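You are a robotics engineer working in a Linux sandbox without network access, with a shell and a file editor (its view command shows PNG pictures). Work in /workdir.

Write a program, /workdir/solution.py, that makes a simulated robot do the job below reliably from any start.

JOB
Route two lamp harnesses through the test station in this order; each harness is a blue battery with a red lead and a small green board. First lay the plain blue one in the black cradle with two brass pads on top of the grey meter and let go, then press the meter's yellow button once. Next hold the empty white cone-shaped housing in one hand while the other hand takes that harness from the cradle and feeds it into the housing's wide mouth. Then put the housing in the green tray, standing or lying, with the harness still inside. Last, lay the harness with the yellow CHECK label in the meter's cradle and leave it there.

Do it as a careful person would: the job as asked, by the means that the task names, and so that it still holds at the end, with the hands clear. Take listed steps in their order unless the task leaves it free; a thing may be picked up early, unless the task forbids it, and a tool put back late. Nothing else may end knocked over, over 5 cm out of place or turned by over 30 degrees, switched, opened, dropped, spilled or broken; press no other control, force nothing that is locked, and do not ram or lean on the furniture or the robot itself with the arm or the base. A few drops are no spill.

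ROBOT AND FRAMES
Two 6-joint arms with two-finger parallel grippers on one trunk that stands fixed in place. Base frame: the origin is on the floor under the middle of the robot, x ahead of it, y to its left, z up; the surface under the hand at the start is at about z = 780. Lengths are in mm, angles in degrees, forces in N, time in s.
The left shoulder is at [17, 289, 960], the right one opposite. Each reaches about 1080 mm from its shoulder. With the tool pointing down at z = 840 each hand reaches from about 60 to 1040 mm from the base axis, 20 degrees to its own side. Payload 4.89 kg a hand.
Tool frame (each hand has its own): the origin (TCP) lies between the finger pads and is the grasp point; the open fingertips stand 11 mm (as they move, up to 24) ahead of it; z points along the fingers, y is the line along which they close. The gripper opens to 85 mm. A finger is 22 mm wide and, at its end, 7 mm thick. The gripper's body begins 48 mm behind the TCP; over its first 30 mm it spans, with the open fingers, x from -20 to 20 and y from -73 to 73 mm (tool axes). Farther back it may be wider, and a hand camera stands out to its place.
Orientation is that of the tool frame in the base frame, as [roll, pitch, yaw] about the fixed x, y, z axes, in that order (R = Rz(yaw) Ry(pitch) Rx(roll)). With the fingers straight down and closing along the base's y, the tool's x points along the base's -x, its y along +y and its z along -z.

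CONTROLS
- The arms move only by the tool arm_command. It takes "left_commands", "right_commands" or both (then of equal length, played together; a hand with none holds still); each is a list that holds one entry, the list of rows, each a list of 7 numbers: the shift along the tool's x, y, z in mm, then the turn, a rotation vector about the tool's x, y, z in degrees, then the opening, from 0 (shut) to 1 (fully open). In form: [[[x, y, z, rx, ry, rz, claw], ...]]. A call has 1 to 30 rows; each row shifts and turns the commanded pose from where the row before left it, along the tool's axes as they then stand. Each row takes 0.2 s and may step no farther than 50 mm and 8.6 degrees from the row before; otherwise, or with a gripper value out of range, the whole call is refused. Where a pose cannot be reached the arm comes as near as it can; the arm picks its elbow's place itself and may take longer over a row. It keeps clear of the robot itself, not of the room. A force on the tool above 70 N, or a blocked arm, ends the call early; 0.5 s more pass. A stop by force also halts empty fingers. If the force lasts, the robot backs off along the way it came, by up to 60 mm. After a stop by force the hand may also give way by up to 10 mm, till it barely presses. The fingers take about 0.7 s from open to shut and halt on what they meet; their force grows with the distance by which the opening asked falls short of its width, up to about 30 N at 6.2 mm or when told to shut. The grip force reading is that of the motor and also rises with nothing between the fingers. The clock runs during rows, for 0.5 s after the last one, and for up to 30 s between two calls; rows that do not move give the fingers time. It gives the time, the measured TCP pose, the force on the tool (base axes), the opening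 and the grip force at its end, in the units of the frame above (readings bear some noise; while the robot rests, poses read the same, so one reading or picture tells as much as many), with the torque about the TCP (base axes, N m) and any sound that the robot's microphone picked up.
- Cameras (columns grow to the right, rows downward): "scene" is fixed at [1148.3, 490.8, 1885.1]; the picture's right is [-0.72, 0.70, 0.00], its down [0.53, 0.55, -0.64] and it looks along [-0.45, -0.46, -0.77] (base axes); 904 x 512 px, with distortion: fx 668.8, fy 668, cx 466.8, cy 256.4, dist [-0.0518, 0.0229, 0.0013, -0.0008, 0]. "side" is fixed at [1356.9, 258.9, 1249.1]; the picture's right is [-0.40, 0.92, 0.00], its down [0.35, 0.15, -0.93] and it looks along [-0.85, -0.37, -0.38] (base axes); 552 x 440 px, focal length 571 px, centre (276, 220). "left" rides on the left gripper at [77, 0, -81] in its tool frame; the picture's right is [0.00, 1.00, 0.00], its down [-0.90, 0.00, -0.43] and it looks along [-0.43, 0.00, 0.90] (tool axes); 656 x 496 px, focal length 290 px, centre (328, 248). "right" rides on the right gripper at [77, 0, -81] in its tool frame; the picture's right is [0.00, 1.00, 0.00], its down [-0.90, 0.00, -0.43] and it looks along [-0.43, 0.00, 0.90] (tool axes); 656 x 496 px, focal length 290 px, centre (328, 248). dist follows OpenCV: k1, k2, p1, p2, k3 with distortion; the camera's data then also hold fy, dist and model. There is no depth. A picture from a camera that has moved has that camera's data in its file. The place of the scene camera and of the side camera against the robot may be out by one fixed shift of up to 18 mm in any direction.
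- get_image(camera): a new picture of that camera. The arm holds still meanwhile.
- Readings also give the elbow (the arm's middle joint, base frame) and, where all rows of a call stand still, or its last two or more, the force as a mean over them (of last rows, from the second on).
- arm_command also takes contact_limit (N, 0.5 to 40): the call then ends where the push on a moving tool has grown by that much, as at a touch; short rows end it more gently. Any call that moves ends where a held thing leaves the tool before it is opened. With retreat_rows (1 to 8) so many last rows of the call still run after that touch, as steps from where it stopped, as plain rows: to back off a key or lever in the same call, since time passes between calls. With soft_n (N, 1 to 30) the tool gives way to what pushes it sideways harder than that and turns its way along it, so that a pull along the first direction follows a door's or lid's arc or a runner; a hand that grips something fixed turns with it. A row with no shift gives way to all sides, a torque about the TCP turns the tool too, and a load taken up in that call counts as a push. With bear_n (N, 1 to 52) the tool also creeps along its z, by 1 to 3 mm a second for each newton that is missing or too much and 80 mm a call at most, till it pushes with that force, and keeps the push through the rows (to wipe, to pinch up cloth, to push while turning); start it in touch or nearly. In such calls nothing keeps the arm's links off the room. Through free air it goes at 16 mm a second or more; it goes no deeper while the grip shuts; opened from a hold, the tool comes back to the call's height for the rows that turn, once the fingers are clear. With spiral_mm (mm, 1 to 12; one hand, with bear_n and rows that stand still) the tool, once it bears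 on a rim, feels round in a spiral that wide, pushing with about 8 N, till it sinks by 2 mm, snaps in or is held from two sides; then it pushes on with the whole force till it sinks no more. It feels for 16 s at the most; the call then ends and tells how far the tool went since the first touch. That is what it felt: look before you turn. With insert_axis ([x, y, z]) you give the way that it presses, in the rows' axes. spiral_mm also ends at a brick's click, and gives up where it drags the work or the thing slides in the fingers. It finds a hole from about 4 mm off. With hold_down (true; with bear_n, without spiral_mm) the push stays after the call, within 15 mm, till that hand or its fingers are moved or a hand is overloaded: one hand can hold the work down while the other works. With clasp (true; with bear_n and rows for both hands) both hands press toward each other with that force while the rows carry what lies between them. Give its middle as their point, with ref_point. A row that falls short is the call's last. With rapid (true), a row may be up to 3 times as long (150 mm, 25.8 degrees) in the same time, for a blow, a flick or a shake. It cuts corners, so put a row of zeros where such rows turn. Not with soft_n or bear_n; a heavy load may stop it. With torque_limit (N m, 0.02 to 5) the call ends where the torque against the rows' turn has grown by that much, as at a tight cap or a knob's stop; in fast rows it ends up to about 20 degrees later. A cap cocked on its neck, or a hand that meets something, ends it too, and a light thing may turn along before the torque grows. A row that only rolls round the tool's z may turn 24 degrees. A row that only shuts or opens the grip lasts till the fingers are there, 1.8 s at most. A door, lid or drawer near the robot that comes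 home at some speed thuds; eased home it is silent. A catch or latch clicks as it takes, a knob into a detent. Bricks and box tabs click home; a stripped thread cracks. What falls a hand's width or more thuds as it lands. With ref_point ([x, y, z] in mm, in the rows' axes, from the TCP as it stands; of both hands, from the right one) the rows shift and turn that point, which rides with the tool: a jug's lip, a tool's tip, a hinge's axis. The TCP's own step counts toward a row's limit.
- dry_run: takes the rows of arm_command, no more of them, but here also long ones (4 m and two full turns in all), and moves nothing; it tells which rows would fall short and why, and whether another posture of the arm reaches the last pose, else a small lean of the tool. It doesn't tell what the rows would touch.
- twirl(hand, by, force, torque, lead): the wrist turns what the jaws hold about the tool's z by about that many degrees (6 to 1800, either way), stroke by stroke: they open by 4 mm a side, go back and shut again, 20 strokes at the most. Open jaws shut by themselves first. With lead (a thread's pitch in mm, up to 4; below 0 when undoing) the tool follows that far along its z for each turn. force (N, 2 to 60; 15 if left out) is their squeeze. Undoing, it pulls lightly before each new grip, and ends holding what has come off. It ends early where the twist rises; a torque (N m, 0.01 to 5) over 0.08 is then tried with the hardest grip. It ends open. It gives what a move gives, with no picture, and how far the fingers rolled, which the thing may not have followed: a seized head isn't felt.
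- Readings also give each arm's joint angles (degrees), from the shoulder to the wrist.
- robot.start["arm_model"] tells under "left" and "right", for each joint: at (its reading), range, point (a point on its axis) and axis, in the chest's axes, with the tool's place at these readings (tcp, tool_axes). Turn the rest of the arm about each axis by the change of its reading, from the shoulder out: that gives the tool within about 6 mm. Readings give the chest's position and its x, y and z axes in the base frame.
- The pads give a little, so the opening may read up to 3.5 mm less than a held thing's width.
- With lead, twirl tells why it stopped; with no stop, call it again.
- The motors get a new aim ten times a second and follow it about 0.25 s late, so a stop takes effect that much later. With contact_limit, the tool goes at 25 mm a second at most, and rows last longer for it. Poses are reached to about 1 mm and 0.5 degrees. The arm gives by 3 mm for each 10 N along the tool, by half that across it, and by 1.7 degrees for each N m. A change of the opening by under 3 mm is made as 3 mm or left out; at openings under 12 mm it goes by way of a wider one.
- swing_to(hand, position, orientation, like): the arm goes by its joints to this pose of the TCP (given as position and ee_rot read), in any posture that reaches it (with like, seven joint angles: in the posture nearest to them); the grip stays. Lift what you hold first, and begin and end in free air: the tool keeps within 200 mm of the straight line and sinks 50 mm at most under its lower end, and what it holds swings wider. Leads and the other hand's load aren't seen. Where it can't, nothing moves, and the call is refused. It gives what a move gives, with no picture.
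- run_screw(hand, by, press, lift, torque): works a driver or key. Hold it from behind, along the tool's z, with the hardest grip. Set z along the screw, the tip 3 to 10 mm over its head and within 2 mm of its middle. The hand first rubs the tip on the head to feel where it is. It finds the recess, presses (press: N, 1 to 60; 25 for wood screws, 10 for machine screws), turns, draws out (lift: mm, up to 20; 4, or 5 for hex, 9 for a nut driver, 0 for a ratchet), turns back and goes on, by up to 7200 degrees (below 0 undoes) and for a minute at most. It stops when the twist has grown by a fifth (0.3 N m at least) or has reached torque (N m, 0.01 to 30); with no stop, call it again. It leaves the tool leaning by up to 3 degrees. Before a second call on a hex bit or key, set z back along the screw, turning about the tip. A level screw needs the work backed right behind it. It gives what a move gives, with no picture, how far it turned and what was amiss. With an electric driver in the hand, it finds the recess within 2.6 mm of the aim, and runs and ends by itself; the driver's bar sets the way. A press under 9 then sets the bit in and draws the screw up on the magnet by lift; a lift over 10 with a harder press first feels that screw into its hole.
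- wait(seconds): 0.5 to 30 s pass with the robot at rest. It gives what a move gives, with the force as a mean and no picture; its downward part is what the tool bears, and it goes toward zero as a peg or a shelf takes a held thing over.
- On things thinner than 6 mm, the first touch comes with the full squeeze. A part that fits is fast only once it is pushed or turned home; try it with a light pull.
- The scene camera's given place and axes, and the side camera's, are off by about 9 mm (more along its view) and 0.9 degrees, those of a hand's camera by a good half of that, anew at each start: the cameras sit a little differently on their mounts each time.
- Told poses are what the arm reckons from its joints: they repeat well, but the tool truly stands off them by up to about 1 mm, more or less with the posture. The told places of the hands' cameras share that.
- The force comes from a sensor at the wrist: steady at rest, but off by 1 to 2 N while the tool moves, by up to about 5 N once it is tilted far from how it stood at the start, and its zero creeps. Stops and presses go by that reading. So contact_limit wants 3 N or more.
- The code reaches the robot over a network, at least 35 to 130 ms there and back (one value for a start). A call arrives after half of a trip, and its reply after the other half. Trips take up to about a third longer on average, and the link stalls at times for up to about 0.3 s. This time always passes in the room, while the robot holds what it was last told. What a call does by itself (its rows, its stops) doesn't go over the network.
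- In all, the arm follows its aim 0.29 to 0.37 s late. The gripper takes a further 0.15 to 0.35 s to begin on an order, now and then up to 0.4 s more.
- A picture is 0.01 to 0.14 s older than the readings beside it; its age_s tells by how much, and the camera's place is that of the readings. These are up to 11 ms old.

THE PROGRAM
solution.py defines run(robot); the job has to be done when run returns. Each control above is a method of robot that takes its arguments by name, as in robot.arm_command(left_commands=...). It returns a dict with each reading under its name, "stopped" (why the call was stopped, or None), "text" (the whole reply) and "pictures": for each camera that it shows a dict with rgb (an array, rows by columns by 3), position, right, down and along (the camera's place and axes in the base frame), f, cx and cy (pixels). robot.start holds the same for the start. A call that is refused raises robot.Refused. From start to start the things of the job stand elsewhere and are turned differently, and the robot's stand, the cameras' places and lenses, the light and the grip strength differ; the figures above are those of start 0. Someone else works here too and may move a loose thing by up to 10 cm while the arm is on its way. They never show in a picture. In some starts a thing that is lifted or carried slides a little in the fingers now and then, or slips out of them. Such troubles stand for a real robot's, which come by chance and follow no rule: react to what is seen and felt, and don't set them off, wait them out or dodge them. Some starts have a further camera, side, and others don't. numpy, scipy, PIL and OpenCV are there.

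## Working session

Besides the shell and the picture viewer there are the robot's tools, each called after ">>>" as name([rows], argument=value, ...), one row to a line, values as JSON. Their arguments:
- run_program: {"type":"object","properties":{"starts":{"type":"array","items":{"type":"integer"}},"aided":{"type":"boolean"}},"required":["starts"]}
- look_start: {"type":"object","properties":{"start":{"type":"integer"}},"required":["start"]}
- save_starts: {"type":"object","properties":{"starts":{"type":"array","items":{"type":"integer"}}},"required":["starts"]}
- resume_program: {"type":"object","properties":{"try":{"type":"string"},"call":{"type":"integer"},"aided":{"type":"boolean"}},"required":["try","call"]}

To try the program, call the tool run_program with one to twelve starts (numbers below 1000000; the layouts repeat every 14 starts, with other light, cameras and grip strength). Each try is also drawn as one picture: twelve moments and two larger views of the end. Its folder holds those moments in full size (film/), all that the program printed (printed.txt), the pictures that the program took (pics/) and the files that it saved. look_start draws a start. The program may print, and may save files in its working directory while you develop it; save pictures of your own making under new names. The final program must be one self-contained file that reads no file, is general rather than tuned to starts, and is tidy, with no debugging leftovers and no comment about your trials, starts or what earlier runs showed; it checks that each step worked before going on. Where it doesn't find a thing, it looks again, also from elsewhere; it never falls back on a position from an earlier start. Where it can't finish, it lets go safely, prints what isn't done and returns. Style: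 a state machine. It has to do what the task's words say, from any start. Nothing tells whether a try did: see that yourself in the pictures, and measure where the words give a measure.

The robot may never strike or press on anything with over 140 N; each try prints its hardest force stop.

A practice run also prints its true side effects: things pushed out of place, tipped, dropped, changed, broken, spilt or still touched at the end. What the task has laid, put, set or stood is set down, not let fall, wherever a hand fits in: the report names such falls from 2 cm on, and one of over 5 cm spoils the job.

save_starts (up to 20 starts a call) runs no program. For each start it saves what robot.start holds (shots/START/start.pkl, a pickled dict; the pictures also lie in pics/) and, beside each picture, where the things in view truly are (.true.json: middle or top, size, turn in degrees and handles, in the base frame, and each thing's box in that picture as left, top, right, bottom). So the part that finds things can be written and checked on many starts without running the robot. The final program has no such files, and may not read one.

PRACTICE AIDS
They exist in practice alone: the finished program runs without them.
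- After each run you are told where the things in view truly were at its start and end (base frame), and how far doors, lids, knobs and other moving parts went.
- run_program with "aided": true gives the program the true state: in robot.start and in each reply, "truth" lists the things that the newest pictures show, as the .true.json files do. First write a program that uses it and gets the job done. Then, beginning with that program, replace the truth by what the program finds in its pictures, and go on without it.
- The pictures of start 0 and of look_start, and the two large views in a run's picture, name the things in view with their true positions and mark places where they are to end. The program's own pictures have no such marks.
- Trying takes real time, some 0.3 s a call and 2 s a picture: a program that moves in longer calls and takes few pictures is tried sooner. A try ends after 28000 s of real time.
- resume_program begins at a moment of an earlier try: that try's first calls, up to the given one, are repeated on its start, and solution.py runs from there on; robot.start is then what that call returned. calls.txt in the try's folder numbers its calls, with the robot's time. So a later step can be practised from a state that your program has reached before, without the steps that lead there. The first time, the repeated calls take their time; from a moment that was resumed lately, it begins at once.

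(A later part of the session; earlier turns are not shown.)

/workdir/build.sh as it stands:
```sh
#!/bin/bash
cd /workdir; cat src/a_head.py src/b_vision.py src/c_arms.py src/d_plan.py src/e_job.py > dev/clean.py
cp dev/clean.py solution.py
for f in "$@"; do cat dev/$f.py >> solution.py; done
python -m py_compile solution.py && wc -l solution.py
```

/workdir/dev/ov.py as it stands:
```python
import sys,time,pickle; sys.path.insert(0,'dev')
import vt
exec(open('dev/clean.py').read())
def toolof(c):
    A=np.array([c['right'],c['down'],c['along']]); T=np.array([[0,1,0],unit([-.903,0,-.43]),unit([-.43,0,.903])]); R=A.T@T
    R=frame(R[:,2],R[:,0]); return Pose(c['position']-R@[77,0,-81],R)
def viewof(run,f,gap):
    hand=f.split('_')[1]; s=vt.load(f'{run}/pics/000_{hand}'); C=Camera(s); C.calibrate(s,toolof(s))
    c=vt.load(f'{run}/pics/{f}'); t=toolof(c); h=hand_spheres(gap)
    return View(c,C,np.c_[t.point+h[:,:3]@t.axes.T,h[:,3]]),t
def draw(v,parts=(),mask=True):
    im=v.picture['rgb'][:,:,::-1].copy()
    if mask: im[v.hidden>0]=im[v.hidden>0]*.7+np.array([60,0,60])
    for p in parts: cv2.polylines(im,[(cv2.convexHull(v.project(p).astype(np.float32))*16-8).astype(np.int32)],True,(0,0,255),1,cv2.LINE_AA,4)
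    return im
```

```bash
cd /workdir; cat src/c_arms.py src/d_plan.py
```

```text
# ---------------------------------------------------------------- the arms

UPPER_ARM, FOREARM, ARM_OFFSET, WRIST_LINK, HAND_LENGTH = 425.0, 392.0, 134.0, 100.0, 242.0
TRUNK = Box(at_height((0, 0), 0), 0, (190.0, 560.0), 90.0)
SIDEWAYS_LIMIT = 680.0


@lru_cache(maxsize=None)
def hand_spheres(gap):
    """The hand at that opening as spheres in tool axes; the fingers are points on their edges."""
    tip, side = fingertip(gap), gap / 2
    body = [(84, 0, -97, 22), (55, 0, -115, 16), (-42, 0, -106, 28), (0, 0, -70, 24),
            (0, 0, -108, 38), (0, 0, -150, 42), (0, 0, -195, 44)]
    finger = [(x, side + y, tip - z, 0) for x, y, z in product(
        (-FINGER_HALF, 0, FINGER_HALF), (0, FINGER_THICK), (0, 4, 8, 13, 19, 25, 31, FINGER_LONG))]
    finger += [(0, side + 11, tip - 46, 15), (0, side / 2 + 34, tip / 2 - 68, 17), (0, 52, -85, 19)]
    return np.vstack([body, finger, np.array(finger) * [1, -1, 1, 1]])


class Arm:
    """One arm: its kinematics in the elbow-up posture, its shape, and its present state."""

    def __init__(self, start, hand):
        model = start["arm_model"][hand]
        self.hand, self.side = hand, 1.0 if hand == "left" else -1.0
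        self.base = start["chest position"] + np.array(model["point"][0]) @ np.array(start["chest axes"])
        self.low, self.high = (np.delete(model["range"], 2, 0) + [3.0, -3.0]).T
        self.low[[2, 4]] = 12.0     # stay away from a straight elbow and a straight wrist
        self.claw, self.held, self.failed = 1.0, None, []
        self.read(start)

    def read(self, reply):
        rotation = Rotation.from_euler("xyz", reply[f"{self.hand}_ee_rot"], degrees=True)
        self.pose = Pose(np.array(reply[f"{self.hand}_position"], float), rotation.as_matrix())
        self.joints = np.delete(reply[f"{self.hand}_joint angles"], 2)
        self.gap = reply[f"{self.hand}_finger_gap"]

    def links(self, q):
        """The links, each as start, end and radius, and the tool's pose at these joint angles."""
        out = -self.side * q[0]
        normal, link = heading(out + 90), heading(out, q[3] - q[1] - q[2])
        inward = -self.side * ARM_OFFSET * normal
        elbow = self.base + UPPER_ARM * heading(out, 90 - q[1])
        wrist = elbow + FOREARM * heading(out, 90 - q[1] - q[2])
        middle = wrist + inward + WRIST_LINK * link
        z = turn(link, self.side * q[4]) @ unit(inward)
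        links = [(self.base + inward, elbow + inward, 62), (elbow, wrist, 56),
                 (wrist, wrist + inward, 52), (wrist + inward, middle, 52)]
        return links, Pose(middle + HAND_LENGTH * z, frame(z, turn(z, -self.side * q[5]) @ -link))

    def solve(self, pose):
        """The joint angles for that pose, or None if it is out of reach."""
        z = pose.axes[:, 2]
        middle = pose.point - HAND_LENGTH * z - self.base
        out = azimuth_of(middle) + self.side * np.degrees(np.arcsin(min(ARM_OFFSET / np.hypot(*middle[:2]), 1)))
        ahead, normal = heading(out), heading(out + 90)
        link = unit(np.cross(z, normal))
        wrist = middle - WRIST_LINK * link
        cosine = ((wrist @ ahead) ** 2 + wrist[2] ** 2 - UPPER_ARM ** 2 - FOREARM ** 2) / (2 * UPPER_ARM * FOREARM)
        if abs(cosine) > 1:
            return None
        elbow = np.arccos(cosine)
        shoulder = np.arctan2(wrist @ ahead, wrist[2]) - np.arctan2(FOREARM * np.sin(elbow), UPPER_ARM + FOREARM * cosine)
        q = np.degrees([-self.side * np.radians(out), shoulder, elbow,
                        shoulder + elbow + np.arctan2(link[2], link @ ahead),
                        np.arccos(-self.side * normal @ z),
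                        self.side * np.arctan2(-link @ pose.axes[:, 1], -link @ pose.axes[:, 0])])
        q[3] = (q[3] + 76) % 360 - 76
        return q if np.all((self.low < q) & (q < self.high)) else None

    def spheres(self, q, gap, held=None):
        links, pose = self.links(q)
        local = np.vstack([hand_spheres(round(gap)), held.spheres() if held else np.zeros((0, 4))])
        arm = [np.linspace([*start, radius], [*end, radius], int(np.linalg.norm(end - start) / 55) + 2)
               for start, end, radius in links]
        return np.vstack([np.column_stack([pose.point + local[:, :3] @ pose.axes.T, local[:, 3]]), *arm])

    def present(self):
        return self.spheres(self.joints, self.gap, self.held)

    def swing(self, start, goal):
        """The poses on the way from one pose to another with all joints turning evenly."""
        ends = self.solve(start), self.solve(goal)
        if any(q is None for q in ends):
            return None
        rough = [self.links(q)[1] for q in np.linspace(*ends, 21)]
        count = int(21 * max(a.strides_to(b) for a, b in zip(rough, rough[1:]))) + 2
        return [self.links(q)[1] for q in np.linspace(*ends, count)[1:]]


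def strain(q):
    """A cost for joints that are near the ends of their useful range."""
    excess = [35 - q[2], 2 * (22 - q[2]), q[2] - 140, 30 - q[4], q[4] - 150, abs(q[5]) - 155]
    return 0.2 * np.maximum(excess, 0).sum()


def gap_between(a, b):
    return float((cdist(a[:, :3], b[:, :3]) - a[:, 3:] - b[:, 3]).min())


class Room:
    """The obstacles for an arm: what stands on the bench, each `wider` all round, and the trunk."""

    def __init__(self, bench, without=(), wider=0.0):
        boxes = [replace(box, half=np.add(box.half, wider)) for box in bench.boxes(without)] + [TRUNK]
        self.axes = np.array([[heading(box.yaw), heading(box.yaw + 90), UP] for box in boxes])
        self.middle = np.einsum("bij,bj->bi", self.axes, [at_height(box.centre, 0) for box in boxes])
        self.half = np.array([[*box.half, box.height] for box in boxes])

    def distances(self, spheres):
        """How far each sphere is from the nearest obstacle."""
        d = np.abs(np.einsum("bij,nj->nbi", self.axes, spheres[:, :3]) - self.middle) - self.half
        outside = np.linalg.norm(np.maximum(d, 0), axis=2) + np.minimum(d.max(2), 0)
        return np.minimum(outside.min(1), SIDEWAYS_LIMIT - np.abs(spheres[:, 1])) - spheres[:, 3]

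    def clearance(self, spheres):
        """The least distance from any obstacle or the bench top."""
        return float(np.minimum(self.distances(spheres), spheres[:, 2] - spheres[:, 3] - BENCH).min())

    def merit(self, arm, pose, gap):
        """How good a working pose is, by room and reach; -inf if it cannot be taken."""
        q, above = arm.solve(pose), arm.solve(pose.raised(HOVER + 35))
        if q is None or above is None or abs(q[5] - above[5]) > 90 or any(pose.strides_to(p) < 0.4 for p in arm.failed):
            return -np.inf
        spheres = arm.spheres(q, gap)
        finger, distances = spheres[:, 3] == 0, self.distances(spheres)
        body = min(distances[~finger].min(), self.clearance(spheres[~finger]))
        if body < 4 or distances[finger].min() < 0.5 or spheres[finger, 2].min() < BENCH:
            return -np.inf
        return 0.3 * min(body, 25) + min(distances[finger].min(), 5) - max(strain(q), strain(above))


# ---------------------------------------------------------------- planning

HOVER = 70.0                    # how high above its work a hand arrives and looks
WIDE, NARROW = 32.0, 27.0       # openings around a battery: with room, and in the cradle
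BESIDE_BOARD, OVER_BOARD = 12.0, -18.0  # where along the battery the fingers' lowest corner goes
FEED_DEPTH, FEED_BACK = 48.0, 100.0
# Places in the middle of the bench, in easy reach of both hands.
MIDDLE = [np.array(xy, float) for xy in product(range(500, 781, 40), range(-120, 241, 40))]


@dataclass(frozen=True)
class Move:
    """A working pose for an arm, with the thing (in tool axes) that it takes or sets down there."""
    merit: float
    arm: Arm
    pose: Pose
    held: object = None
    gap: float = OPEN


def best(moves):
    return max((move for move in moves if move and move.merit > -np.inf), key=lambda move: move.merit, default=None)


def harness_grip(harness, tilt, station, way=1, skew=0, aside=0):
    """The harness in tool axes when a tool that leans by `tilt` takes it from where it lies.

    The tool points toward the battery's free end (way 1) or its lead end (way -1).  It may be turned
    by `skew` and stand off by `aside`; the closing fingers then draw the battery into line.
    """
    sine, cosine = np.sin(np.radians(tilt)), np.cos(np.radians(tilt))
    up = np.array([sine, 0, -cosine])
    along = turn(up, skew) @ np.array([cosine, 0, sine]) * way
    height = 1.0 + (BOARD_TOP if station < BOARD_ENDS[1] else 0.0)
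    centre = lowest_corner(2 * CELL_RADIUS) - station * along + (CELL_RADIUS - height) * up + aside * CLOSING
    return replace(harness, centre=centre, axis=along)


def feeding_grips(harness):
    """Grips that leave the battery's free end standing out of the fingers, with their merit."""
    return [(harness_grip(harness, tilt, OVER_BOARD), -abs(tilt - 45) / 2) for tilt in (45, 40, 50, 55)]


def moving_grips(harness, tilts=(0, 15, 30, 45, 55), ways=(1, -1)):
    """Grips for carrying a harness; beside the board the fingers reach lower and hold better."""
    return [(harness_grip(harness, tilt, station, way), 3.0 * (station == BESIDE_BOARD))
            for tilt, station, way in product(tilts, (BESIDE_BOARD, OVER_BOARD), ways)]


def awkward_grips(harness):
    """Grips for a harness that lies against a wall, or at an angle that the arm cannot take up."""
    return [(harness_grip(harness, tilt, station, way, skew, aside), -abs(skew) / 2 - abs(aside) - abs(station) / 10)
            for tilt, station, way, skew, aside
            in product((0, 30, 45, 55), (-22, -8, 8, 22), (1, -1), (0, -12, 12, -24, 24), (0, -5, 5))]


def rim_grips():
    """Grips on the housing's rim from outside that leave its mouth free, with their merit."""
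    axes = {tilt: np.array([np.sin(np.radians(tilt)), 0, -np.cos(np.radians(tilt))]) for tilt in (55, 45)}
    return [(Housing(np.array([0, 0, -3.0]) - (HOUSING_HALF - 2) * axis, axis), tilt / 3) for tilt, axis in axes.items()]


def lying_pose(held, harness):
    """The tool pose that has the held harness lying there, or as low as the fingertips allow."""
    pose = Pose.bringing(held, harness, np.sign(held.axis[0] + held.axis[2]) * np.cross(harness.axis, UP))
    lowest = min(pose.point[2] + pose.axes[2] @ (lowest_corner(2 * CELL_RADIUS) * [s, 1, 1]) for s in (1, -1))
    return pose.raised(max(harness.centre[2] - CELL_RADIUS + 1 - lowest, 0))


def plan_take(arm, bench, thing, grips, without=()):
    """The best way for the arm to take the thing with one of the grips."""
    room, moves = Room(bench, [thing.name, *without]), []
    for held, merit in grips:
        if thing.name == "housing":
            level = frame(thing.axis, np.cross(thing.axis, UP) if abs(thing.axis[2]) < 0.9 else heading(0))[:, 0]
            ways = [(Pose.bringing(held, thing, turn(thing.axis, a) @ level), OPEN) for a in range(0, 360, 10)]
            # The wrist should be rolled the way it is for feeding, so that the housing can stay upright.
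            moves += [Move(merit + room.merit(arm, pose, gap) - roll_cost(arm, pose), arm, pose, held, gap)
                      for pose, gap in ways]
        else:
            pose = lying_pose(held, thing)
            moves += [Move(merit + room.merit(arm, pose, gap) + gap / 10, arm, pose, held, gap) for gap in (WIDE, NARROW)]
    return best(moves)


def roll_cost(arm, pose):
    q, feeding = arm.solve(pose), arm.solve(Pose(at_height((640, 0), 110), leaning(-80 * arm.side, 55)))
    return 0.0 if q is None else 0.02 * np.abs(q - feeding).max()


def plan_lay(arm, bench, held, again, slope=0):
    """The best way to lay the held harness across both pads; `again` if the hand has to take it back.

    With a slope, one end touches down first and the other sinks as the fingers open.
    """
    cradle, room, moves = bench["meter"].cradle, Room(bench, [held.name]), []
    for yaw in (cradle.yaw + middle + off for middle in (90, -90) for off in range(-45, 46, 5)):
        for shift in range(-12, 13, 3):
            laid = replace(held, centre=cradle.place((shift, 0), CRADLE_FLOOR + CELL_RADIUS), axis=heading(yaw))
            axis = heading(yaw, slope)
            pose = lying_pose(held, replace(laid, centre=laid.centre + CELL_HALF * abs(axis[2]) * UP, axis=axis))
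            cell, board = (cradle.slack(corners) for corners in laid.corners())
            merit = room.merit(arm, pose, NARROW) if cell > 2 else -np.inf
            if again and merit > -np.inf:
                merit = min(merit, max(room.merit(arm, lying_pose(grip, laid), NARROW) + worth
                                       for grip, worth in feeding_grips(laid)))
            merit += min(cell, 6) + 0.7 * min(board, 5) + min(board, 0) - abs(slope)
            moves.append(Move(merit, arm, pose, held, NARROW))
    return best(moves)


def laying_grips(arm, bench, harness):
    """The grips with which the arm can lay the harness in the cradle, with their merit."""
    plain = harness.name == "plain"
    lays = [(plan_lay(arm, bench, held, plain), merit)
            for held, merit in moving_grips(harness, (45, 55), (1,) if plain else (1, -1))]
    return [(lay.held, merit + lay.merit) for lay, merit in lays if lay]


def plan_press(arm, bench):
    """The shut fingers' lowest corner just above the button."""
    room, moves = Room(bench), []
    for yaw, tilt in product(range(-90, 91, 10), (35, 45)):
        axes = leaning(yaw, tilt)
        pose = Pose(bench["meter"].button + 5 * UP - axes @ lowest_corner(0), axes)
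        moves.append(Move(room.merit(arm, pose, 0) - tilt / 10 - detour(arm, pose), arm, pose, gap=0))
    return best(moves)


def detour(arm, pose):
    """A cost for how far the joints have to turn to get there."""
    q = arm.solve(pose)
    return np.inf if q is None else 0.03 * np.abs(q - arm.joints).max()


def setting_moves(arm, bench, held, xy, filled):
    """The ways to set down what is held at that place.

    The empty housing is stood up.  Filled it is top-heavy on its narrow neck, so then it is laid down.
    """
    room, floor = Room(bench, [held.name]), bench.floor_under(at_height(xy, 0))
    if held.name == "housing":
        gap, poses = OPEN, [
            Pose.bringing(held, Housing.lying(xy, yaw, floor) if filled else Housing.standing(xy, floor),
                          heading(yaw - 90)) for yaw in range(0, 360, 15)]
    else:
        gap, poses = WIDE, [
            lying_pose(held, replace(held, centre=at_height(xy, floor + CELL_RADIUS), axis=heading(yaw)))
            for yaw in range(-60, 61, 20)]
    return [Move(room.merit(arm, pose, gap) - detour(arm, pose), arm, pose, held, gap) for pose in poses]


def plan_stow(arm, bench, held):
    return best(replace(move, merit=move.merit - abs(along) / 10) for along in (0, -40, 40)
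                for move in setting_moves(arm, bench, held, bench["tray"].place((along, 0), 0), filled=True))


def free_places(bench, near, space):
    """The places in the middle of the bench with that much space around them, nearest first."""
    room = Room(bench)
    return [xy for xy in sorted(MIDDLE, key=lambda xy: np.linalg.norm(xy - near[:2]))
            if bench.floor_under(at_height(xy, 0)) == 0 and room.distances(np.array([[*xy, BENCH, 0]]))[0] > space]


def plan_set_down(arm, bench, suits):
    """A way to set what is held on a free place so that it then `suits`."""
    for xy in free_places(bench, arm.pose.point, 75):
        moves = [move for move in setting_moves(arm, bench, arm.held, xy, bench.filled) if move.merit > -np.inf]
        for move in sorted(moves, key=lambda move: -move.merit)[:4]:
            if suits(move.pose.carry(arm.held)):
                return move
    return None


def plan_righting(arm, bench):
    """A place over which the arm can hold the housing upright."""
    return best(move for xy in free_places(bench, arm.pose.point, 55)[:6]
                for move in setting_moves(arm, bench, arm.held, xy, filled=False))


def feeding_pose(held, housing, across, depth):
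    """The battery's free end that deep in the mouth, off its middle to leave room for the board."""
    centre = housing.mouth - (depth - CELL_HALF) * housing.axis - 6.5 * held.side * across
    return Pose.bringing(held, replace(held, centre=centre, axis=-housing.axis), across)


def plan_feed(holder, feeder, bench):
    """The holder's pose for feeding, and the line along which the feeder's fingers close then."""
    room, options = Room(bench), []
    for xy, yaw in product(free_places(bench, np.array([640.0, 0.0]), 55)[:12], (80, 65, 95)):
        housing, across = Housing.standing(xy, 35), heading(-yaw * holder.side - 90)
        holding = Pose.bringing(holder.held, housing, across)
        for swing in (0, -20, 20):
            closing = turn(UP, swing) @ across
            feeding = feeding_pose(feeder.held, housing, closing, FEED_DEPTH)
            arriving = feeding_pose(feeder.held, housing, closing, -12).shifted(-FEED_BACK * np.cross(closing, UP))
            merit = room.merit(holder, holding, 60) + min(room.merit(feeder, pose, 18) for pose in (feeding, arriving))
            options.append((merit - abs(swing) / 5 - np.linalg.norm(xy - [640, 0]) / 50, holding, closing))
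    merit, holding, closing = max(options, key=lambda option: option[0], default=(-np.inf, None, None))
    return (holding, closing) if merit > -np.inf else None


def plan_look(arm, bench, point, distance):
    """A pose from which the hand's camera looks down on that point, above the fingers in its picture."""
    room, moves = Room(bench, wider=25), []
    for yaw, tilt in product(range(-180, 180, 15), (15, 30, 45)):
        axes = leaning(yaw, tilt)
        pose = Pose(point - axes @ (np.array([77, 0, -81]) + distance * unit([-0.25, 0, 0.97])), axes)
        moves.append(Move(room.merit(arm, pose, OPEN) - tilt / 10 - detour(arm, pose), arm, pose))
    return best(moves)


def sweep(arm, path):
    """The spheres of the arm at each pose of the path; None if the arm cannot follow it."""
    joints = [arm.solve(pose) for pose in path]
    if any(q is None for q in joints) or np.abs(np.diff([arm.joints, *joints], axis=0)).max(initial=0) > 30:
        return None
    return [arm.spheres(q, arm.gap, arm.held) for q in joints]


def spills(arm, bench, path):
    """Whether the path would tip the filled housing's mouth lower than it is when the housing lies."""
    return (bench.filled and isinstance(arm.held, Housing)
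            and any(pose.carry(arm.held).axis[2] < heading(0, LYING_SLOPE - 6)[2] for pose in path))


def plan_route(arm, bench, goal, avoid=None):
    """A path over everything on the bench and clear of the spheres to avoid, and the spheres it sweeps."""
    room, start = Room(bench, wider=25), arm.pose
    for lift in (0, 30, 60, 100, 150, 220):
        level = min(start.point[2], goal.point[2]) + lift
        over_start, over_goal = (pose.raised(max(level - pose.point[2], 0)) for pose in (start, goal))
        rise, fall = start.line_to(over_start), over_goal.line_to(goal)
        for way in (Pose.line_to, arm.swing):
            crossing = way(over_start, over_goal)
            spheres = crossing is not None and not spills(arm, bench, crossing) and sweep(arm, rise + crossing + fall)
            if (spheres and all(room.clearance(s) > 18 for s in spheres[len(rise):len(rise) + len(crossing)])
                    and (avoid is None or all(gap_between(s, avoid) > 12 for s in spheres))):
                return rise + crossing + fall, np.vstack(spheres)
    return None


def plan_parking(arm, bench, swept, avoid):
    """A path that takes the arm well clear of the swept spheres; a load stays over the bench."""
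    room, moves, swept = Room(bench, wider=25), [], swept[swept[:, 3] > 0]
    turns = [turn(UP, yaw) @ arm.pose.axes for yaw in (0, -35, 35, -70, 70)] + [leaning(0, 0)] * (not arm.held)
    for x, y, z, axes in product((420, 540, 660, 780), (120, 230, 340, 450, 560), (120, 200, 320, 440), turns):
        pose = Pose(at_height((x, y * arm.side), z), axes)
        if y * arm.side < 1000 - x and not (arm.held and y * arm.side < -240):
            moves.append(Move(-detour(arm, pose) - (z / 100 if arm.held else abs(z - 320) / 200), arm, pose))
    moves = sorted((move for move in moves if move.merit > -np.inf), key=lambda move: -move.merit)
    for margin, move in product((70, 30), moves):
        q = arm.solve(move.pose)
        spheres = arm.spheres(q, arm.gap, arm.held)
        if strain(q) < 2 and room.clearance(spheres) > 25 and gap_between(spheres, swept) > margin:
            route = plan_route(arm, bench, move.pose, avoid)
            if route:
                return route[0]
    return None
```

```bash
cd /workdir; cat src/e_job.py
```

```text
# ---------------------------------------------------------------- the robot

LOOKOUTS = [(640, 0), (480, -170), (480, 200), (800, -170), (800, 200), (950, 0)]    # views of them cover the bench


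class Setback(Exception):
    """A step did not work; the state machine takes stock and goes on from there."""


def need(value, lack):
    if not value:
        raise Setback(lack)
    return value


class Rig:
    """The robot's arms and cameras, and what they know of the bench."""

    def __init__(self, robot):
        self.robot, self.bench = robot, Bench()
        self.arms = [Arm(robot.start, hand) for hand in ("left", "right")]
        self.cameras = {}
        self.lost = {}          # where things left the fingers, by name

    def other(self, arm):
        return self.arms[arm is self.arms[0]]

    def send(self, arm, path, **options):
        """Run the path up to its first stop; return the reply.  Notices what leaves either hand."""
        for k in range(0, len(path), 30):
            poses = [arm.pose, *path[k:k + 30]]
            rows = [[*map(float, np.concatenate(a.step_to(b))), arm.claw] for a, b in zip(poses, poses[1:])]
            reply = self.robot.arm_command(**{f"{arm.hand}_commands": [rows]}, **options)
            for each in self.arms:
                each.read(reply)
            for each in self.arms:
                if each.held and not each.held.gaps[0] < each.gap < each.held.gaps[1]:
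                    name, self.lost[each.held.name], each.held = each.held.name, each.pose.point, None
                    raise Setback(f"the {name} slipped from the {each.hand} hand")
            if reply["stopped"]:
                break
        return reply

    def follow(self, arm, path):
        """Run the path through free air and see that the hand arrives."""
        if not path:
            return
        goal = path[-1]
        for _ in range(3):
            stopped = self.send(arm, path)["stopped"]
            need(not stopped, f"the {arm.hand} arm stopped: {stopped}")
            path = arm.pose.line_to(goal)
            if not 1 < arm.pose.strides_to(goal, 2.0, 1.2) < 10:
                break
        if arm.pose.strides_to(goal, 4.0, 3.0) > 1:
            arm.failed.append(goal.raised(-HOVER))
            raise Setback(f"the {arm.hand} arm fell short")

    def move(self, arm, goal, stride=20.0):
        self.follow(arm, arm.pose.line_to(goal, stride))

    def feel(self, arm, goal, limit, stride=1.5):
        """Move slowly toward the goal; tell whether a touch ended that."""
        path = arm.pose.line_to(goal, stride)
        return bool(path and self.send(arm, path, contact_limit=limit)["stopped"])

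    def touch_down(self, arm, goal, leeway):
        """Lower the hand until it touches; tell whether that was no more than `leeway` above the goal."""
        self.move(arm, goal.raised(HOVER))
        self.feel(arm, goal.raised(12), 6.0, 5.0)
        for force in (3.0, 6.0):
            if arm.pose.point[2] < goal.point[2] + 20:
                self.feel(arm, goal.raised(-8), force)
            if arm.pose.point[2] < goal.point[2] + leeway:
                self.send(arm, [arm.pose.raised(0.8)])
                return True
        return False

    def grip(self, arm, gap):
        if arm.claw != gap / OPEN:
            arm.claw = gap / OPEN
            self.send(arm, [arm.pose] * 4)

    def rise(self, arm, height=HOVER):
        """Lift the hand straight up, as far toward that height as the arm reaches."""
        for share in (1.0, 0.6, 0.3):
            if arm.solve(arm.pose.raised(height * share)) is not None:
                return self.move(arm, arm.pose.raised(height * share))
        return self.move(arm, arm.pose.raised(height))

    def travel(self, arm, goal, shoo=True):
        """Take the hand to a pose above its work; with `shoo` the other arm makes way for it."""
        if arm.pose.strides_to(goal, 2.0, 1.2) < 1:
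            return
        other = self.other(arm)
        path, swept = plan_route(arm, self.bench, goal, None if shoo else other.present()) or (None, None)
        if path and shoo:
            swept = np.vstack([swept, swept[-len(arm.present()):] - [0, 0, HOVER, 0]])
            if gap_between(swept, other.present()) < 45:
                parking = plan_parking(other, self.bench, swept, arm.present())
                self.follow(other, parking)
                path = parking and path
        if not path:
            arm.failed.append(goal.raised(-HOVER))
            raise Setback(f"no free way for the {arm.hand} arm")
        self.follow(arm, path)

    def look(self, camera):
        picture = self.robot.get_image(camera=camera)["pictures"][camera]
        if camera not in self.cameras:
            self.cameras[camera] = Camera(picture)
        return View(picture, self.cameras[camera], np.vstack([arm.present() for arm in self.arms]))

    def calibrate(self, arm):
        """Measure how the hand's camera sits, against its open fingers."""
        for _ in range(3):
            picture = self.look(arm.hand).picture
            if self.cameras[arm.hand].calibrate(picture, arm.pose):
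                return
            self.move(arm, arm.pose.shifted(np.array([-30.0, 0.0, 15.0])))

    def observe(self, view, names):
        """Look for these things, near where they were if that is known; return the names of those seen."""
        seen = []
        for name in names:
            near = self.bench[name].centre if name in self.bench else None
            thing = FINDERS[name](view, self.bench, near)
            if thing:
                self.bench[name] = thing
                self.lost.pop(name, None)
                seen.append(name)
        return seen

    def update(self, view):
        """Bring the places of the loose things up to date; return the names of those seen."""
        return self.observe(view, [name for name in LOOSE if name in self.bench])

    def look_at(self, arms, point, distance):
        """The view of that point from the first of the arms that can take one, or None."""
        for arm in arms:
            move = plan_look(arm, self.bench, point, distance)
            if move and not arm.held:
                self.grip(arm, OPEN)
                self.travel(arm, move.pose)
                return self.look(arm.hand)
        return None

    def finds_at(self, name, place):
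        """Look at that place with the nearest free hand; tell whether the thing was seen."""
        arms = sorted(self.arms, key=lambda arm: np.linalg.norm(arm.pose.point[:2] - place[:2]))
        view = self.look_at(arms, at_height(place, 0), 380 if name == "tray" else 330)
        return bool(view and self.observe(view, [name]))

    def search(self, name):
        """Look for a thing where it was last, where the scene camera sees it, and all over the bench.

        The scene camera errs by some centimetres, so it has the last word only where no hand sees the thing.
        """
        last = self.bench.pop(name).centre if name in self.bench else self.lost.get(name)
        if last is not None and self.finds_at(name, last):
            return
        hint = FINDERS[name](self.look("scene"), self.bench, None)
        if not any(self.finds_at(name, place) for place in ([hint.centre] if hint else []) + LOOKOUTS):
            self.bench[name] = need(hint, f"the {name} is nowhere to be seen")

    def locate(self, name):
        if name not in self.bench:
            self.search(name)
        return self.bench[name]

    def check_hold(self, arm, *more_views):
        """See how the load sits in the fingers now; return the hand's view."""
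        view = self.look(arm.hand)
        arm.held = find_held([view, *more_views], arm.pose, arm.held, arm.gap) or arm.held
        return view

    def take(self, name, plan):
        """Take a thing with the move that plan(thing) gives; tell whether there was one."""
        for _ in range(5):
            move = plan(self.locate(name))
            if not move:
                return False
            arm = move.arm
            self.grip(arm, OPEN)
            self.travel(arm, move.pose.raised(HOVER))
            if name not in self.update(self.look(arm.hand)):
                self.search(name)
                continue
            thing = self.bench[name]
            pose = Pose.bringing(move.held, thing, move.pose.axes[:, 1])
            if (pose.strides_to(move.pose, 20, 12) < 1
                    and Room(self.bench, [name]).merit(arm, pose, move.gap) > -np.inf):
                self.close_on(arm, thing, move, pose)
                return True
        raise Setback(f"the {name} is not where the hand goes")

    def close_on(self, arm, thing, move, pose):
        if isinstance(thing, Housing):
            self.move(arm, pose.raised(HOVER))
            arrived = not self.feel(arm, pose, 4.0, 3.0)
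        else:
            self.grip(arm, move.gap)
            corner = pose.point + pose.axes @ lowest_corner(2 * CELL_RADIUS)
            arrived = self.touch_down(arm, pose, thing.centre[2] - 2.5 - corner[2])     # to below the axis
        if not arrived:
            arm.failed.append(move.pose)
            raise Setback(f"something is in the way of the fingers at the {thing.name}")
        self.grip(arm, thing.grip)
        need(thing.gaps[0] < arm.gap < thing.gaps[1], f"the fingers missed the {thing.name}")
        off = arm.pose.axes.T @ (pose.point - arm.pose.point) * [1, 0, 1]
        arm.held = replace(thing, centre=move.held.centre * [1, 0, 1] + off, axis=unit(move.held.axis * [1, 0, 1]))
        del self.bench[thing.name]
        self.rise(arm)

    def put(self, arm, plan, in_tray=False):
        """Set the load down with the move that plan() gives, looking again at it and at where it goes."""
        lack = f"no way to set the {arm.held.name} down"
        move = need(plan(), lack)
        for _ in range(4):
            self.travel(arm, move.pose.raised(HOVER))
            view = self.check_hold(arm)
            self.update(view)
            if in_tray and not shows_tray(view, self.bench["tray"]):
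                self.search("tray")
                in_tray = False
            move = need(plan(), lack)
            if arm.pose.strides_to(move.pose.raised(HOVER), 25, 16) < 1:
                break
        else:
            raise Setback(lack)
        need(self.touch_down(arm, move.pose, 9.0), f"something is under the {arm.held.name}")
        thing, arm.held = arm.pose.carry(arm.held), None
        self.bench[thing.name] = thing
        self.grip(arm, move.gap)
        self.rise(arm)
        self.grip(arm, OPEN)
        view = self.look(arm.hand)
        if not self.observe(view, [thing.name]):
            self.search(thing.name)
        return view


# ---------------------------------------------------------------- the state machine

class State(Enum):
    SURVEY = auto()
    PICK_PLAIN = auto()
    LAY_PLAIN = auto()
    PRESS = auto()
    TAKE_HOUSING = auto()
    PICK_TESTED = auto()
    FEED = auto()
    STOW = auto()
    PICK_SUSPECT = auto()
    LAY_SUSPECT = auto()
    FINISH = auto()
    RECOVER = auto()
    GIVE_UP = auto()
    DONE = auto()


class Job:
    """Each state is the method of its name: it does one step, checks it, and returns the next state."""

    MOST_SETBACKS, MOST_STEPS = 12, 90

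    def __init__(self, robot):
        self.rig = Rig(robot)
        self.bench = self.rig.bench
        self.feeder = self.holder = None
        self.tested = self.stowed = False
        self.setbacks = []      # the states in which something went wrong

    def run(self):
        state = State.SURVEY
        for _ in range(self.MOST_STEPS):
            try:
                state = getattr(self, state.name.lower())()
            except (Setback, self.rig.robot.Refused) as setback:
                print(f"{state.name}: {setback}")
                self.setbacks.append(state)
                state = State.RECOVER if len(self.setbacks) <= self.MOST_SETBACKS else State.GIVE_UP
            if state is State.DONE:
                return
        self.give_up()

    def in_cradle(self, name):
        return name in self.bench and self.bench["meter"].cradle.slack(self.bench[name].corners()[0]) > -2.5

    def due(self):
        """The state that does the first step still undone."""
        if not self.feeder:
            return State.SURVEY
        if not self.tested:
            if self.feeder.held:
                return State.LAY_PLAIN
            return State.PRESS if self.in_cradle("plain") else State.PICK_PLAIN
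        if not self.stowed:
            if not self.holder.held:
                return State.TAKE_HOUSING
            if self.bench.filled:
                return State.STOW
            return State.FEED if self.feeder.held else State.PICK_TESTED
        if any(arm.held for arm in self.rig.arms):
            return State.LAY_SUSPECT
        return State.FINISH if self.in_cradle("suspect") else State.PICK_SUSPECT

    def survey(self):
        rig, seen = self.rig, []
        rig.observe(rig.look("scene"), FINDERS)
        for arm in rig.arms:
            rig.grip(arm, OPEN)
            rig.calibrate(arm)
            seen += rig.observe(rig.look(arm.hand), FINDERS)
        for distance in (230, 280, 330):
            view = rig.look_at(rig.arms[::-1], rig.locate("meter").body.place((0, 0), METER_HEIGHT), distance)
            if view and rig.observe(view, ["meter"]):
                seen += rig.observe(view, ["tester", "housing"])
                break
        else:
            rig.search("meter")
            raise Setback("the meter was not seen from near")
        for aside in (250, -250):
            if "tester" not in self.bench:
                rig.finds_at("tester", self.bench["meter"].body.place((0, aside), 0))
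        for name in LOOSE:
            if name not in seen:
                rig.search(name)
        self.feeder = max(rig.arms, key=self.merit_as_feeder)
        self.holder = rig.other(self.feeder)
        return self.due()

    def merit_as_feeder(self, arm):
        """How well the arm lays the harness, less a cost for each thing that would have to be brought."""
        bench, other, grips = self.bench, self.rig.other(arm), laying_grips(arm, self.bench, self.bench["plain"])
        direct = (plan_take(arm, bench, bench["plain"], grips, ["housing"]),
                  plan_take(other, bench, bench["housing"], rim_grips()),
                  plan_stow(other, bench, rim_grips()[0][0]))
        return max((merit for _, merit in grips), default=-np.inf) - 8 * direct.count(None)

    def pick_plain(self):
        grips = laying_grips(self.feeder, self.bench, self.rig.locate("plain"))
        if not self.rig.take("plain", partial(plan_take, self.feeder, self.bench, grips=grips)):
            if "housing" in self.bench and plan_take(self.feeder, self.bench, self.bench["plain"], grips, ["housing"]):
                return State.TAKE_HOUSING
            self.bring("plain", self.feeder, grips)
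        return self.due()

    def lay_plain(self):
        self.lay(self.feeder)
        return self.due()

    def press(self):
        rig, arm = self.rig, self.feeder
        move = need(plan_press(arm, self.bench), "no way to the button")
        rig.grip(arm, OPEN)
        rig.travel(arm, move.pose.raised(HOVER))
        before = self.bench["meter"].button
        rig.observe(rig.look(arm.hand), ["meter", "plain"])
        need(self.in_cradle("plain"), "the plain harness has left the cradle")
        above = move.pose.shifted(self.bench["meter"].button - before)
        rig.grip(arm, 0)
        rig.move(arm, above.raised(HOVER))
        need(not rig.feel(arm, above, 6.0, 5.0), "something is over the button")
        reply = rig.send(arm, arm.pose.line_to(above.raised(-12), 1.2), contact_limit=8.0)
        self.tested = "click" in reply["text"]
        rig.move(arm, above.raised(HOVER))
        need(self.tested, "the button did not click")
        return self.due()

    def take_housing(self):
        if not self.rig.take("housing", partial(plan_take, self.holder, self.bench, grips=rim_grips())):
            self.bring("housing", self.holder, rim_grips())
        elif self.bench.filled:     # a harness that has slid toward the mouth goes back in
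            move = plan_righting(self.holder, self.bench)
            if move:
                self.rig.travel(self.holder, move.pose.raised(HOVER))
            self.check_filled()
        return self.due()

    def pick_tested(self):
        if "plain" not in self.bench and self.check_filled():
            return self.due()
        grips = feeding_grips(self.rig.locate("plain"))
        if not self.rig.take("plain", partial(plan_take, self.feeder, self.bench, grips=grips)):
            self.bring("plain", self.feeder, grips)
        return self.due()

    def feed(self):
        rig, holder, feeder = self.rig, self.holder, self.feeder
        for arm in (holder, feeder):
            rig.check_hold(arm)
        holding, closing = need(plan_feed(holder, feeder, self.bench), "no place for feeding")
        back = -FEED_BACK * np.cross(closing, UP)
        rig.travel(holder, holding)
        rig.travel(feeder, feeding_pose(feeder.held, holding.carry(holder.held), closing, -12).shifted(back), shoo=False)
        rig.check_hold(feeder, rig.check_hold(holder))
        housing = holder.pose.carry(holder.held)
        above, inside = (feeding_pose(feeder.held, housing, closing, depth) for depth in (-12, FEED_DEPTH))
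        rig.move(feeder, above.shifted(back))
        rig.move(feeder, above)
        rig.feel(feeder, inside, 3.0, 2.0)
        if np.linalg.norm(feeder.pose.point - inside.point) > FEED_DEPTH - 20:
            rig.move(feeder, above)
            rig.move(feeder, above.shifted(back))
            raise Setback("the harness does not go into the housing")
        feeder.held, self.bench.filled = None, True
        rig.grip(feeder, 25)
        rig.move(feeder, feeder.pose.shifted(-60 * feeder.pose.axes[:, 2]), 8.0)
        rig.move(feeder, feeder.pose.shifted(back))
        need(self.check_filled(), "the harness is not in the housing")
        return self.due()

    def stow(self):
        rig, holder = self.rig, self.holder
        rig.locate("tray")
        if not plan_stow(holder, self.bench, holder.held) and plan_stow(self.feeder, self.bench, holder.held):
            self.pass_on(holder, self.feeder, rim_grips())
            self.holder, self.feeder = self.feeder, holder
            return self.due()
        view = rig.put(holder, lambda: plan_stow(holder, self.bench, holder.held), in_tray=True)
        need(self.bench["tray"].slack(self.bench["housing"].centre) > 15, "the housing is not in the tray")
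        if not shows_harness_in(view, self.bench["housing"]):
            view = rig.look_at([self.holder], self.bench["housing"].mouth, 220)
            need(view and rig.observe(view, ["housing"]) and shows_harness_in(view, self.bench["housing"]),
                 "the harness is not to be seen in the housing")
        self.stowed = True
        return self.due()

    def pick_suspect(self):
        grips = {arm: laying_grips(arm, self.bench, self.rig.locate("suspect")) for arm in self.rig.arms}
        if not self.rig.take("suspect", lambda thing: best(plan_take(arm, self.bench, thing, grips[arm]) for arm in grips)):
            self.bring("suspect", self.feeder, grips[self.feeder])
        return self.due()

    def lay_suspect(self):
        self.lay(next(arm for arm in self.rig.arms if arm.held))
        return self.due()

    def finish(self):
        for arm in self.rig.arms:
            if arm.pose.point[2] < BENCH + 180:
                self.rig.rise(arm, BENCH + 200 - arm.pose.point[2])
        print("The job is done.")
        return State.DONE

    def recover(self):
        """Get the hands up and free; a harness that twice would not go is set aside for a new grip."""
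        rig = self.rig
        for arm in rig.arms:
            if not arm.held and arm.claw < 1:
                rig.grip(arm, min(arm.gap + 12, OPEN))
            if arm.pose.point[2] < BENCH + 130 and Room(self.bench, wider=25).clearance(arm.present()) < 30:
                rig.rise(arm)
        if "housing" in rig.lost:
            rig.search("housing")
        if self.setbacks[-2:] in ([state] * 2 for state in (State.LAY_PLAIN, State.FEED, State.LAY_SUSPECT)):
            for arm in rig.arms:
                if isinstance(arm.held, Harness):
                    rig.put(arm, partial(plan_set_down, arm, self.bench, bool))
        return self.due()

    def give_up(self):
        for arm in self.rig.arms:
            for plan in (partial(plan_set_down, arm, self.bench, bool), None):
                try:
                    if arm.held and plan:
                        self.rig.put(arm, plan)
                    elif arm.held:
                        self.rig.feel(arm, arm.pose.raised(BENCH - arm.pose.point[2]), 5.0, 3.0)
                        arm.held = None
                        self.rig.grip(arm, min(arm.gap + 12, OPEN))
                        self.rig.rise(arm)
                except (Setback, self.rig.robot.Refused) as setback:
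                    print(f"GIVE_UP: {setback}")
        steps = {"testing the plain harness": self.tested,
                 "feeding it into the housing": self.bench.filled,
                 "putting the housing in the tray": self.stowed,
                 "laying the CHECK harness in the cradle": self.stowed and self.in_cradle("suspect")}
        print("Not done:", ", ".join(step for step, done in steps.items() if not done) or "clearing the hands")
        return State.DONE

    def lay(self, arm):
        name = arm.held.name
        self.rig.put(arm, lambda: first(plan_lay(arm, self.bench, arm.held, name == "plain", slope)
                                        for slope in (0, -5, 5, -10, 10)))
        need(self.in_cradle(name), f"the {name} harness does not lie in the cradle")

    def bring(self, name, taker, grips):
        """Move a thing, with any free hand and grip, to where the taker can take it with its grips."""
        rig = self.rig

        def plan(thing):
            choices = [rim_grips()] if name == "housing" else [moving_grips(thing), awkward_grips(thing)]
            return first(best(plan_take(arm, self.bench, thing, choice) for arm in rig.arms if not arm.held)
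                         for choice in choices)

        if not rig.take(name, plan):
            rig.search(name)
            raise Setback(f"the {name} is out of reach")
        self.pass_on(next(arm for arm in rig.arms if arm.held and arm.held.name == name), taker, grips)

    def pass_on(self, arm, taker, grips):
        """Set the arm's load down where the taker can take it with its grips."""
        self.rig.put(arm, partial(plan_set_down, arm, self.bench, partial(plan_take, taker, self.bench, grips=grips)))

    def check_filled(self):
        """Look into the held housing; tell whether the harness is there."""
        view = self.rig.check_hold(self.holder)
        self.bench.filled = shows_harness_in(view, self.holder.pose.carry(self.holder.held))
        if not self.bench.filled:
            self.rig.lost.setdefault("plain", self.holder.pose.point)
        return self.bench.filled


def run(robot):
    Job(robot).run()
```

```bash
cd /workdir; cat dev/trouble.py; cat dev/mk_trouble.sh; cat dev/hook.py; ls runs | tail -30
```

```text
# ---- development only: stand-in troubles, chosen by layout
_H = [(633,-223),(685,31),(811,-79),(573,48),(761,-229),(717,65),(868,182),(661,-186),(969,-158),(718,-59),(770,-189),(807,118),(773,-18),(536,42)]
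_TABLE = TABLE_HERE
_T = {'state': None, 'todo': None, 'rng': np.random.default_rng(SEED_HERE)}
for _s in State:
    if _s is not State.DONE:
        def _mk2(n, f):
            def g(s):
                _T['state'] = n
                if n != 'SURVEY' and _T['todo'] is None:
                    k = int(np.argmin(np.linalg.norm(np.array(_H) - s.bench['housing'].centre[:2], axis=1)))
                    _T['todo'] = list(_TABLE[k]); _T['rng'] = np.random.default_rng(SEED_HERE + k); print('trouble', k, _T['todo'])
                for t in list(_T['todo'] or []):
                    if t[0] == 'shift' and t[1] == n and t[2] in s.bench:
                        _T['todo'].remove(t); th = s.bench[t[2]]; r = _T['rng']
                        for _ in range(100):
                            new = replace(th, centre=th.centre + heading(r.uniform(0, 360)) * r.uniform(60, 100))
                            P = np.vstack(new.parts())
                            if Room(s.bench, [t[2]]).distances(np.c_[P, np.zeros(len(P))]).min() > 20 and new.centre[0] < 950: break
                        s.bench[t[2]] = new; _p('** shift', t[2], th.centre, '->', new.centre)
                    if t[0] == 'slide' and t[1] == n:
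                        for a in s.rig.arms:
                            if a.held and a.held.name == t[2]:
                                _T['todo'].remove(t); R = turn(CLOSING, t[5]); pads = np.array([0, 0, 8.])
                                old = a.held; a.held = replace(old, centre=pads + R @ (old.centre - pads) + [t[3], 0, t[4]], axis=R @ old.axis)
                                _p('** slide', t, old.centre, '->', a.held.centre)
                return f(s)
            return g
        setattr(Job, _s.name.lower(), _mk2(_s.name, getattr(Job, _s.name.lower())))
_fo = Rig.follow
def _follow(s, arm, path):
    for t in list(_T['todo'] or []):
        if t[0] == 'drop' and t[1] == _T['state'] and arm.held and arm.held.name == t[2] and path and len(path) > 3:
            _T['todo'].remove(t); k = max(int(len(path) * t[3]), 1); s.send(arm, path[:k])
            _p('** drop', t, arm.pose.point)
            s.robot.arm_command(**{arm.hand + '_commands': [[[0, 0, 0, 0, 0, 0, min((arm.gap + 14) / 85, 1)]] * 4]})
            s.send(arm, [arm.pose] * 3); path = path[k:]
    return _fo(s, arm, path)
Rig.follow = _follow
#!/bin/bash
# usage: mk_trouble.sh SEED 'TABLE'
cd /workdir; python - "$1" "$2" <<'P'
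import sys
open('dev/trouble_now.py','w').write(open('dev/trouble.py').read().replace('SEED_HERE',sys.argv[1]).replace('TABLE_HERE',sys.argv[2]))
P
./build.sh hook trouble_now


np.set_printoptions(precision=1, suppress=True, linewidth=200)
_N = [0]
def _wrap(cls, name, after):
    f = getattr(cls, name)
    def g(*a, **k):
        r = f(*a, **k); after(r, *a, **k); return r
    setattr(cls, name, g)
_LOG = open('log.txt', 'w')
def _p(*a): print(*a, file=_LOG, flush=True)
def _d(t):
    if isinstance(t, Meter): return f'{t.centre[:2]} {t.cradle.yaw:.1f} b{t.button[:2]}'
    if isinstance(t, Box): return f'{t.centre[:2]} {t.yaw:.0f}'
    return f'{t.centre} az{azimuth_of(t.axis):.0f} el{np.degrees(np.arcsin(t.axis[2])):.0f}' + (f' s{t.side:.0f} w{t.spread:.0f}' if isinstance(t, Harness) else '')
_look = Rig.look
def _lk(s, c):
    _p(' look', _N[0] + 1, c); return _look(s, c)
class _Spy:
    def __init__(s, r, rig): s._r, s._rig = r, rig
    def __getattr__(s, k): return getattr(s._r, k)
    def arm_command(s, **k): _N[0] += 1; return s._r.arm_command(**k)
    def get_image(s, **k):
        _N[0] += 1; r = s._r.get_image(**k)
        for t in r.get('truth', []):
            n = {'battery': 'plain', 'suspect battery': 'suspect', 'empty housing': 'housing'}.get(t['name'])
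            for a in s._rig.arms:
                if n and a.held and a.held.name == n: _p('      TRUE in hand', n, a.pose.axes.T @ (np.array(t['centre']) - a.pose.point), t.get('yaw'), t.get('tilt'))
            if n == 'plain' and s._rig.bench.filled: _p('      TRUE plain', t['centre'], t.get('tilt'))
        return r
_ri = Rig.__init__
def _init(s, r): _ri(s, r); s.robot = _Spy(r, s)
Rig.__init__ = _init
Rig.look = _lk
_Q = []
_rk = ranked
def ranked(f, l):
    _Q.append(max([q for _, q in f], default=0)); return _rk(f, l)
_ob = Rig.observe
def _obs(s, v, names):
    _Q.clear(); names = list(names); r = _ob(s, v, names)
    _p('   ', '; '.join(f'{n} {q:.2f} ' + (_d(s.bench[n]) if n in r else '--') for n, q in zip(names, _Q))); return r
Rig.observe = _obs
_fh = find_held
def find_held(v, tool, held, gap):
    r = _fh(v, tool, held, gap)
    if r is None: _p('    held NONE', held.name); return r
    _p('    held', held.name, held.centre, '->', r.centre, f'turn {np.degrees(np.cross(held.axis, r.axis)[1]):.1f} gap {gap}'); return r
_sh = shows_harness_in
def shows_harness_in(v, h):
    _p('    blue in', round(v.unmasked().share("blue", rings(h.mouth, -h.axis, product((0, 15, 30), (4, 10, 16, 22)))), 3)); return _sh(v, h)
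_G = [{}]
def _sent(r, s, arm, path, **o):
    _G[0] = r
    if o or r['stopped']: _p('  feel', arm.hand, o, 'at', arm.pose.point, 'goal', path[-1].point, 'F', np.array(r[arm.hand + '_force']), str(r['stopped'])[:60], [l for l in r['text'].splitlines() if 'heard' in l], r['time_s'])
_wrap(Rig, 'send', _sent)
_wrap(Rig, 'grip', lambda r, s, arm, gap: _p('  grip', arm.hand, gap, arm.gap, _G[0].get(arm.hand + '_grip_force')) if gap < 80 else None)
_wrap(Rig, 'travel', lambda r, s, arm, goal, **k: _p('  at', arm.hand, arm.pose.point, f'az{azimuth_of(goal.axes[:, 2]):.0f} q', np.round(arm.joints)))
_wrap(Camera, 'calibrate', lambda r, s, *a: _p('  cal', r, s.error))
for _s in State:
    if _s is not State.DONE:
        def _mk(n, f):
            def g(s):
                _p(n)
                try: return f(s)
                except Exception as e: _p('!!', repr(e)); raise
            return g
        setattr(Job, _s.name.lower(), _mk(_s.name, getattr(Job, _s.name.lower())))
_st = shows_tray
def shows_tray(v, t):
    _p('    tray there', round(float(v.contrast(t.parts(), ["green"], 15 * v.scale(t.centre), least_seen=0.15)), 2)); return _st(v, t)
014_start200
014_start201
014_start202
014_start203
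014_start204
014_start205
015_start300
015_start301
015_start302
015_start303
015_start304
015_start305
015_start306
015_start307
015_start308
015_start309
015_start310
015_start311
016_start420
016_start421
016_start422
016_start423
016_start424
016_start425
016_start426
016_start427
016_start429
016_start430
016_start431
017_start310
```

```bash
cd /workdir; timeout 570 python dev/tf.py 0 20 2>&1 | tail -40
```

```text
('housing', False) miss 10 of 40 err [2.3, 4.7, 10.3] true [0.61, 0.65, 0.82] false [0.36, 0.46, 0.56]
('housing', True) miss 2 of 20 err [15.8, 26.0, 33.6] true [0.33, 0.47, 0.69] false [0.33, 0.4, 0.45]
('meter', False) miss 28 of 40 err [4.6, 6.1, 7.2] true [0.4, 0.62, 0.74] false [0.26, 0.38, 0.48]
('meter', True) miss 0 of 20 err [11.3, 22.5, 29.1] true [0.8, 0.81, 0.87] false [0.26, 0.38, 0.42]
('plain', False) miss 3 of 40 err [2.4, 5.0, 7.9] true [0.57, 0.59, 0.64] false [0.69, 0.77, 0.78]
('plain', True) miss 0 of 20 err [15.6, 26.1, 35.6] true [0.61, 0.62, 0.71] false [0.69, 0.78, 0.82]
('suspect', False) miss 6 of 40 err [3.4, 4.8, 7.8] true [0.54, 0.63, 0.69] false [0.64, 0.75, 0.78]
('suspect', True) miss 0 of 20 err [15.3, 26.1, 36.6] true [0.55, 0.61, 0.69] false [0.71, 0.81, 0.83]
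('tester', False) miss 21 of 40 err [4.2, 8.6, 16.8] true [0.29, 0.38, 0.69] false [0.41, 0.48, 0.56]
('tester', True) miss 9 of 20 err [21.3, 36.8, 38.5] true [0.54, 0.58, 0.78] false [0.42, 0.53, 0.73]
('tray', False) miss 22 of 40 err [2.8, 6.9, 8.2] true [0.31, 0.53, 0.96] false [0.24, 0.24, 0.24]
('tray', True) miss 1 of 20 err [17.9, 29.3, 44.4] true [0.73, 0.86, 0.97] false None
217.41990852355957
```

```bash
cd /workdir; grep _TABLE dev/trouble_now.py | head -1; grep -h "^trouble" runs/016_*/printed.txt; tail -5 runs/017_start310/printed.txt; cat runs/016_start421/printed.txt
```

```text
_TABLE = {0:[('drop','LAY_PLAIN','plain',.3)],1:[('drop','LAY_PLAIN','plain',.85)],2:[('drop','FEED','housing',.5)],3:[('drop','FEED','plain',.15)],4:[('drop','FEED','plain',.8)],5:[('drop','STOW','housing',.3)],6:[('drop','LAY_SUSPECT','suspect',.5)],7:[('drop','STOW','housing',.9)],8:[('shift','PICK_PLAIN','plain'),('shift','TAKE_HOUSING','housing'),('shift','STOW','tray'),('shift','PICK_SUSPECT','suspect')],9:[('shift','PICK_PLAIN','plain'),('shift','TAKE_HOUSING','housing'),('shift','STOW','tray'),('shift','PICK_SUSPECT','suspect')],10:[('slide','LAY_PLAIN','plain',4,4,10),('slide','FEED','plain',-4,-4,-10),('slide','FEED','housing',4,-3,0),('slide','LAY_SUSPECT','suspect',-4,-3,-8)],11:[('drop','TAKE_HOUSING','housing',.7)],12:[('drop','LAY_SUSPECT','suspect',.9)],13:[('shift','PICK_PLAIN','plain'),('shift','TAKE_HOUSING','housing'),('shift','STOW','tray'),('shift','PICK_SUSPECT','suspect')]}
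trouble 0 [('drop', 'LAY_PLAIN', 'plain', 0.3)]
trouble 1 [('drop', 'LAY_PLAIN', 'plain', 0.85)]
trouble 2 [('drop', 'FEED', 'housing', 0.5)]
trouble 3 [('drop', 'FEED', 'plain', 0.15)]
trouble 4 [('drop', 'FEED', 'plain', 0.8)]
trouble 5 [('drop', 'STOW', 'housing', 0.3)]
trouble 6 [('drop', 'LAY_SUSPECT', 'suspect', 0.5)]
trouble 7 [('drop', 'STOW', 'housing', 0.9)]
trouble 9 [('shift', 'PICK_PLAIN', 'plain'), ('shift', 'TAKE_HOUSING', 'housing'), ('shift', 'STOW', 'tray'), ('shift', 'PICK_SUSPECT', 'suspect')]
trouble 10 [('slide', 'LAY_PLAIN', 'plain', 4, 4, 10), ('slide', 'FEED', 'plain', -4, -4, -10), ('slide', 'FEED', 'housing', 4, -3, 0), ('slide', 'LAY_SUSPECT', 'suspect', -4, -3, -8)]
trouble 11 [('drop', 'TAKE_HOUSING', 'housing', 0.7)]
right_elbow: [425.1, -369.0, 1171.1]
right joints allow a turn about the tool's z of: [40.0, -300.0]
chest position: [-0.2, 0.1, 960.0]
chest axes: [[1.0, 0.0, 0.0002], [0.0, 1.0, 0.0], [-0.0002, 0.0, 1.0]]
heard: click
trouble 1 [('drop', 'LAY_PLAIN', 'plain', 0.85)]
LAY_PLAIN: the plain slipped from the right hand
PICK_PLAIN: the plain is out of reach
PICK_TESTED: the plain is out of reach
PICK_TESTED: the plain is out of reach
PICK_TESTED: the plain is out of reach
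PICK_TESTED: the plain is out of reach
PICK_TESTED: the plain is out of reach
PICK_TESTED: the plain is out of reach
PICK_TESTED: the plain is out of reach
PICK_TESTED: the plain is out of reach
PICK_TESTED: the plain is out of reach
PICK_TESTED: the plain is out of reach
PICK_TESTED: the plain is out of reach
Not done: feeding it into the housing, putting the housing in the tray, laying the CHECK harness in the cradle
```

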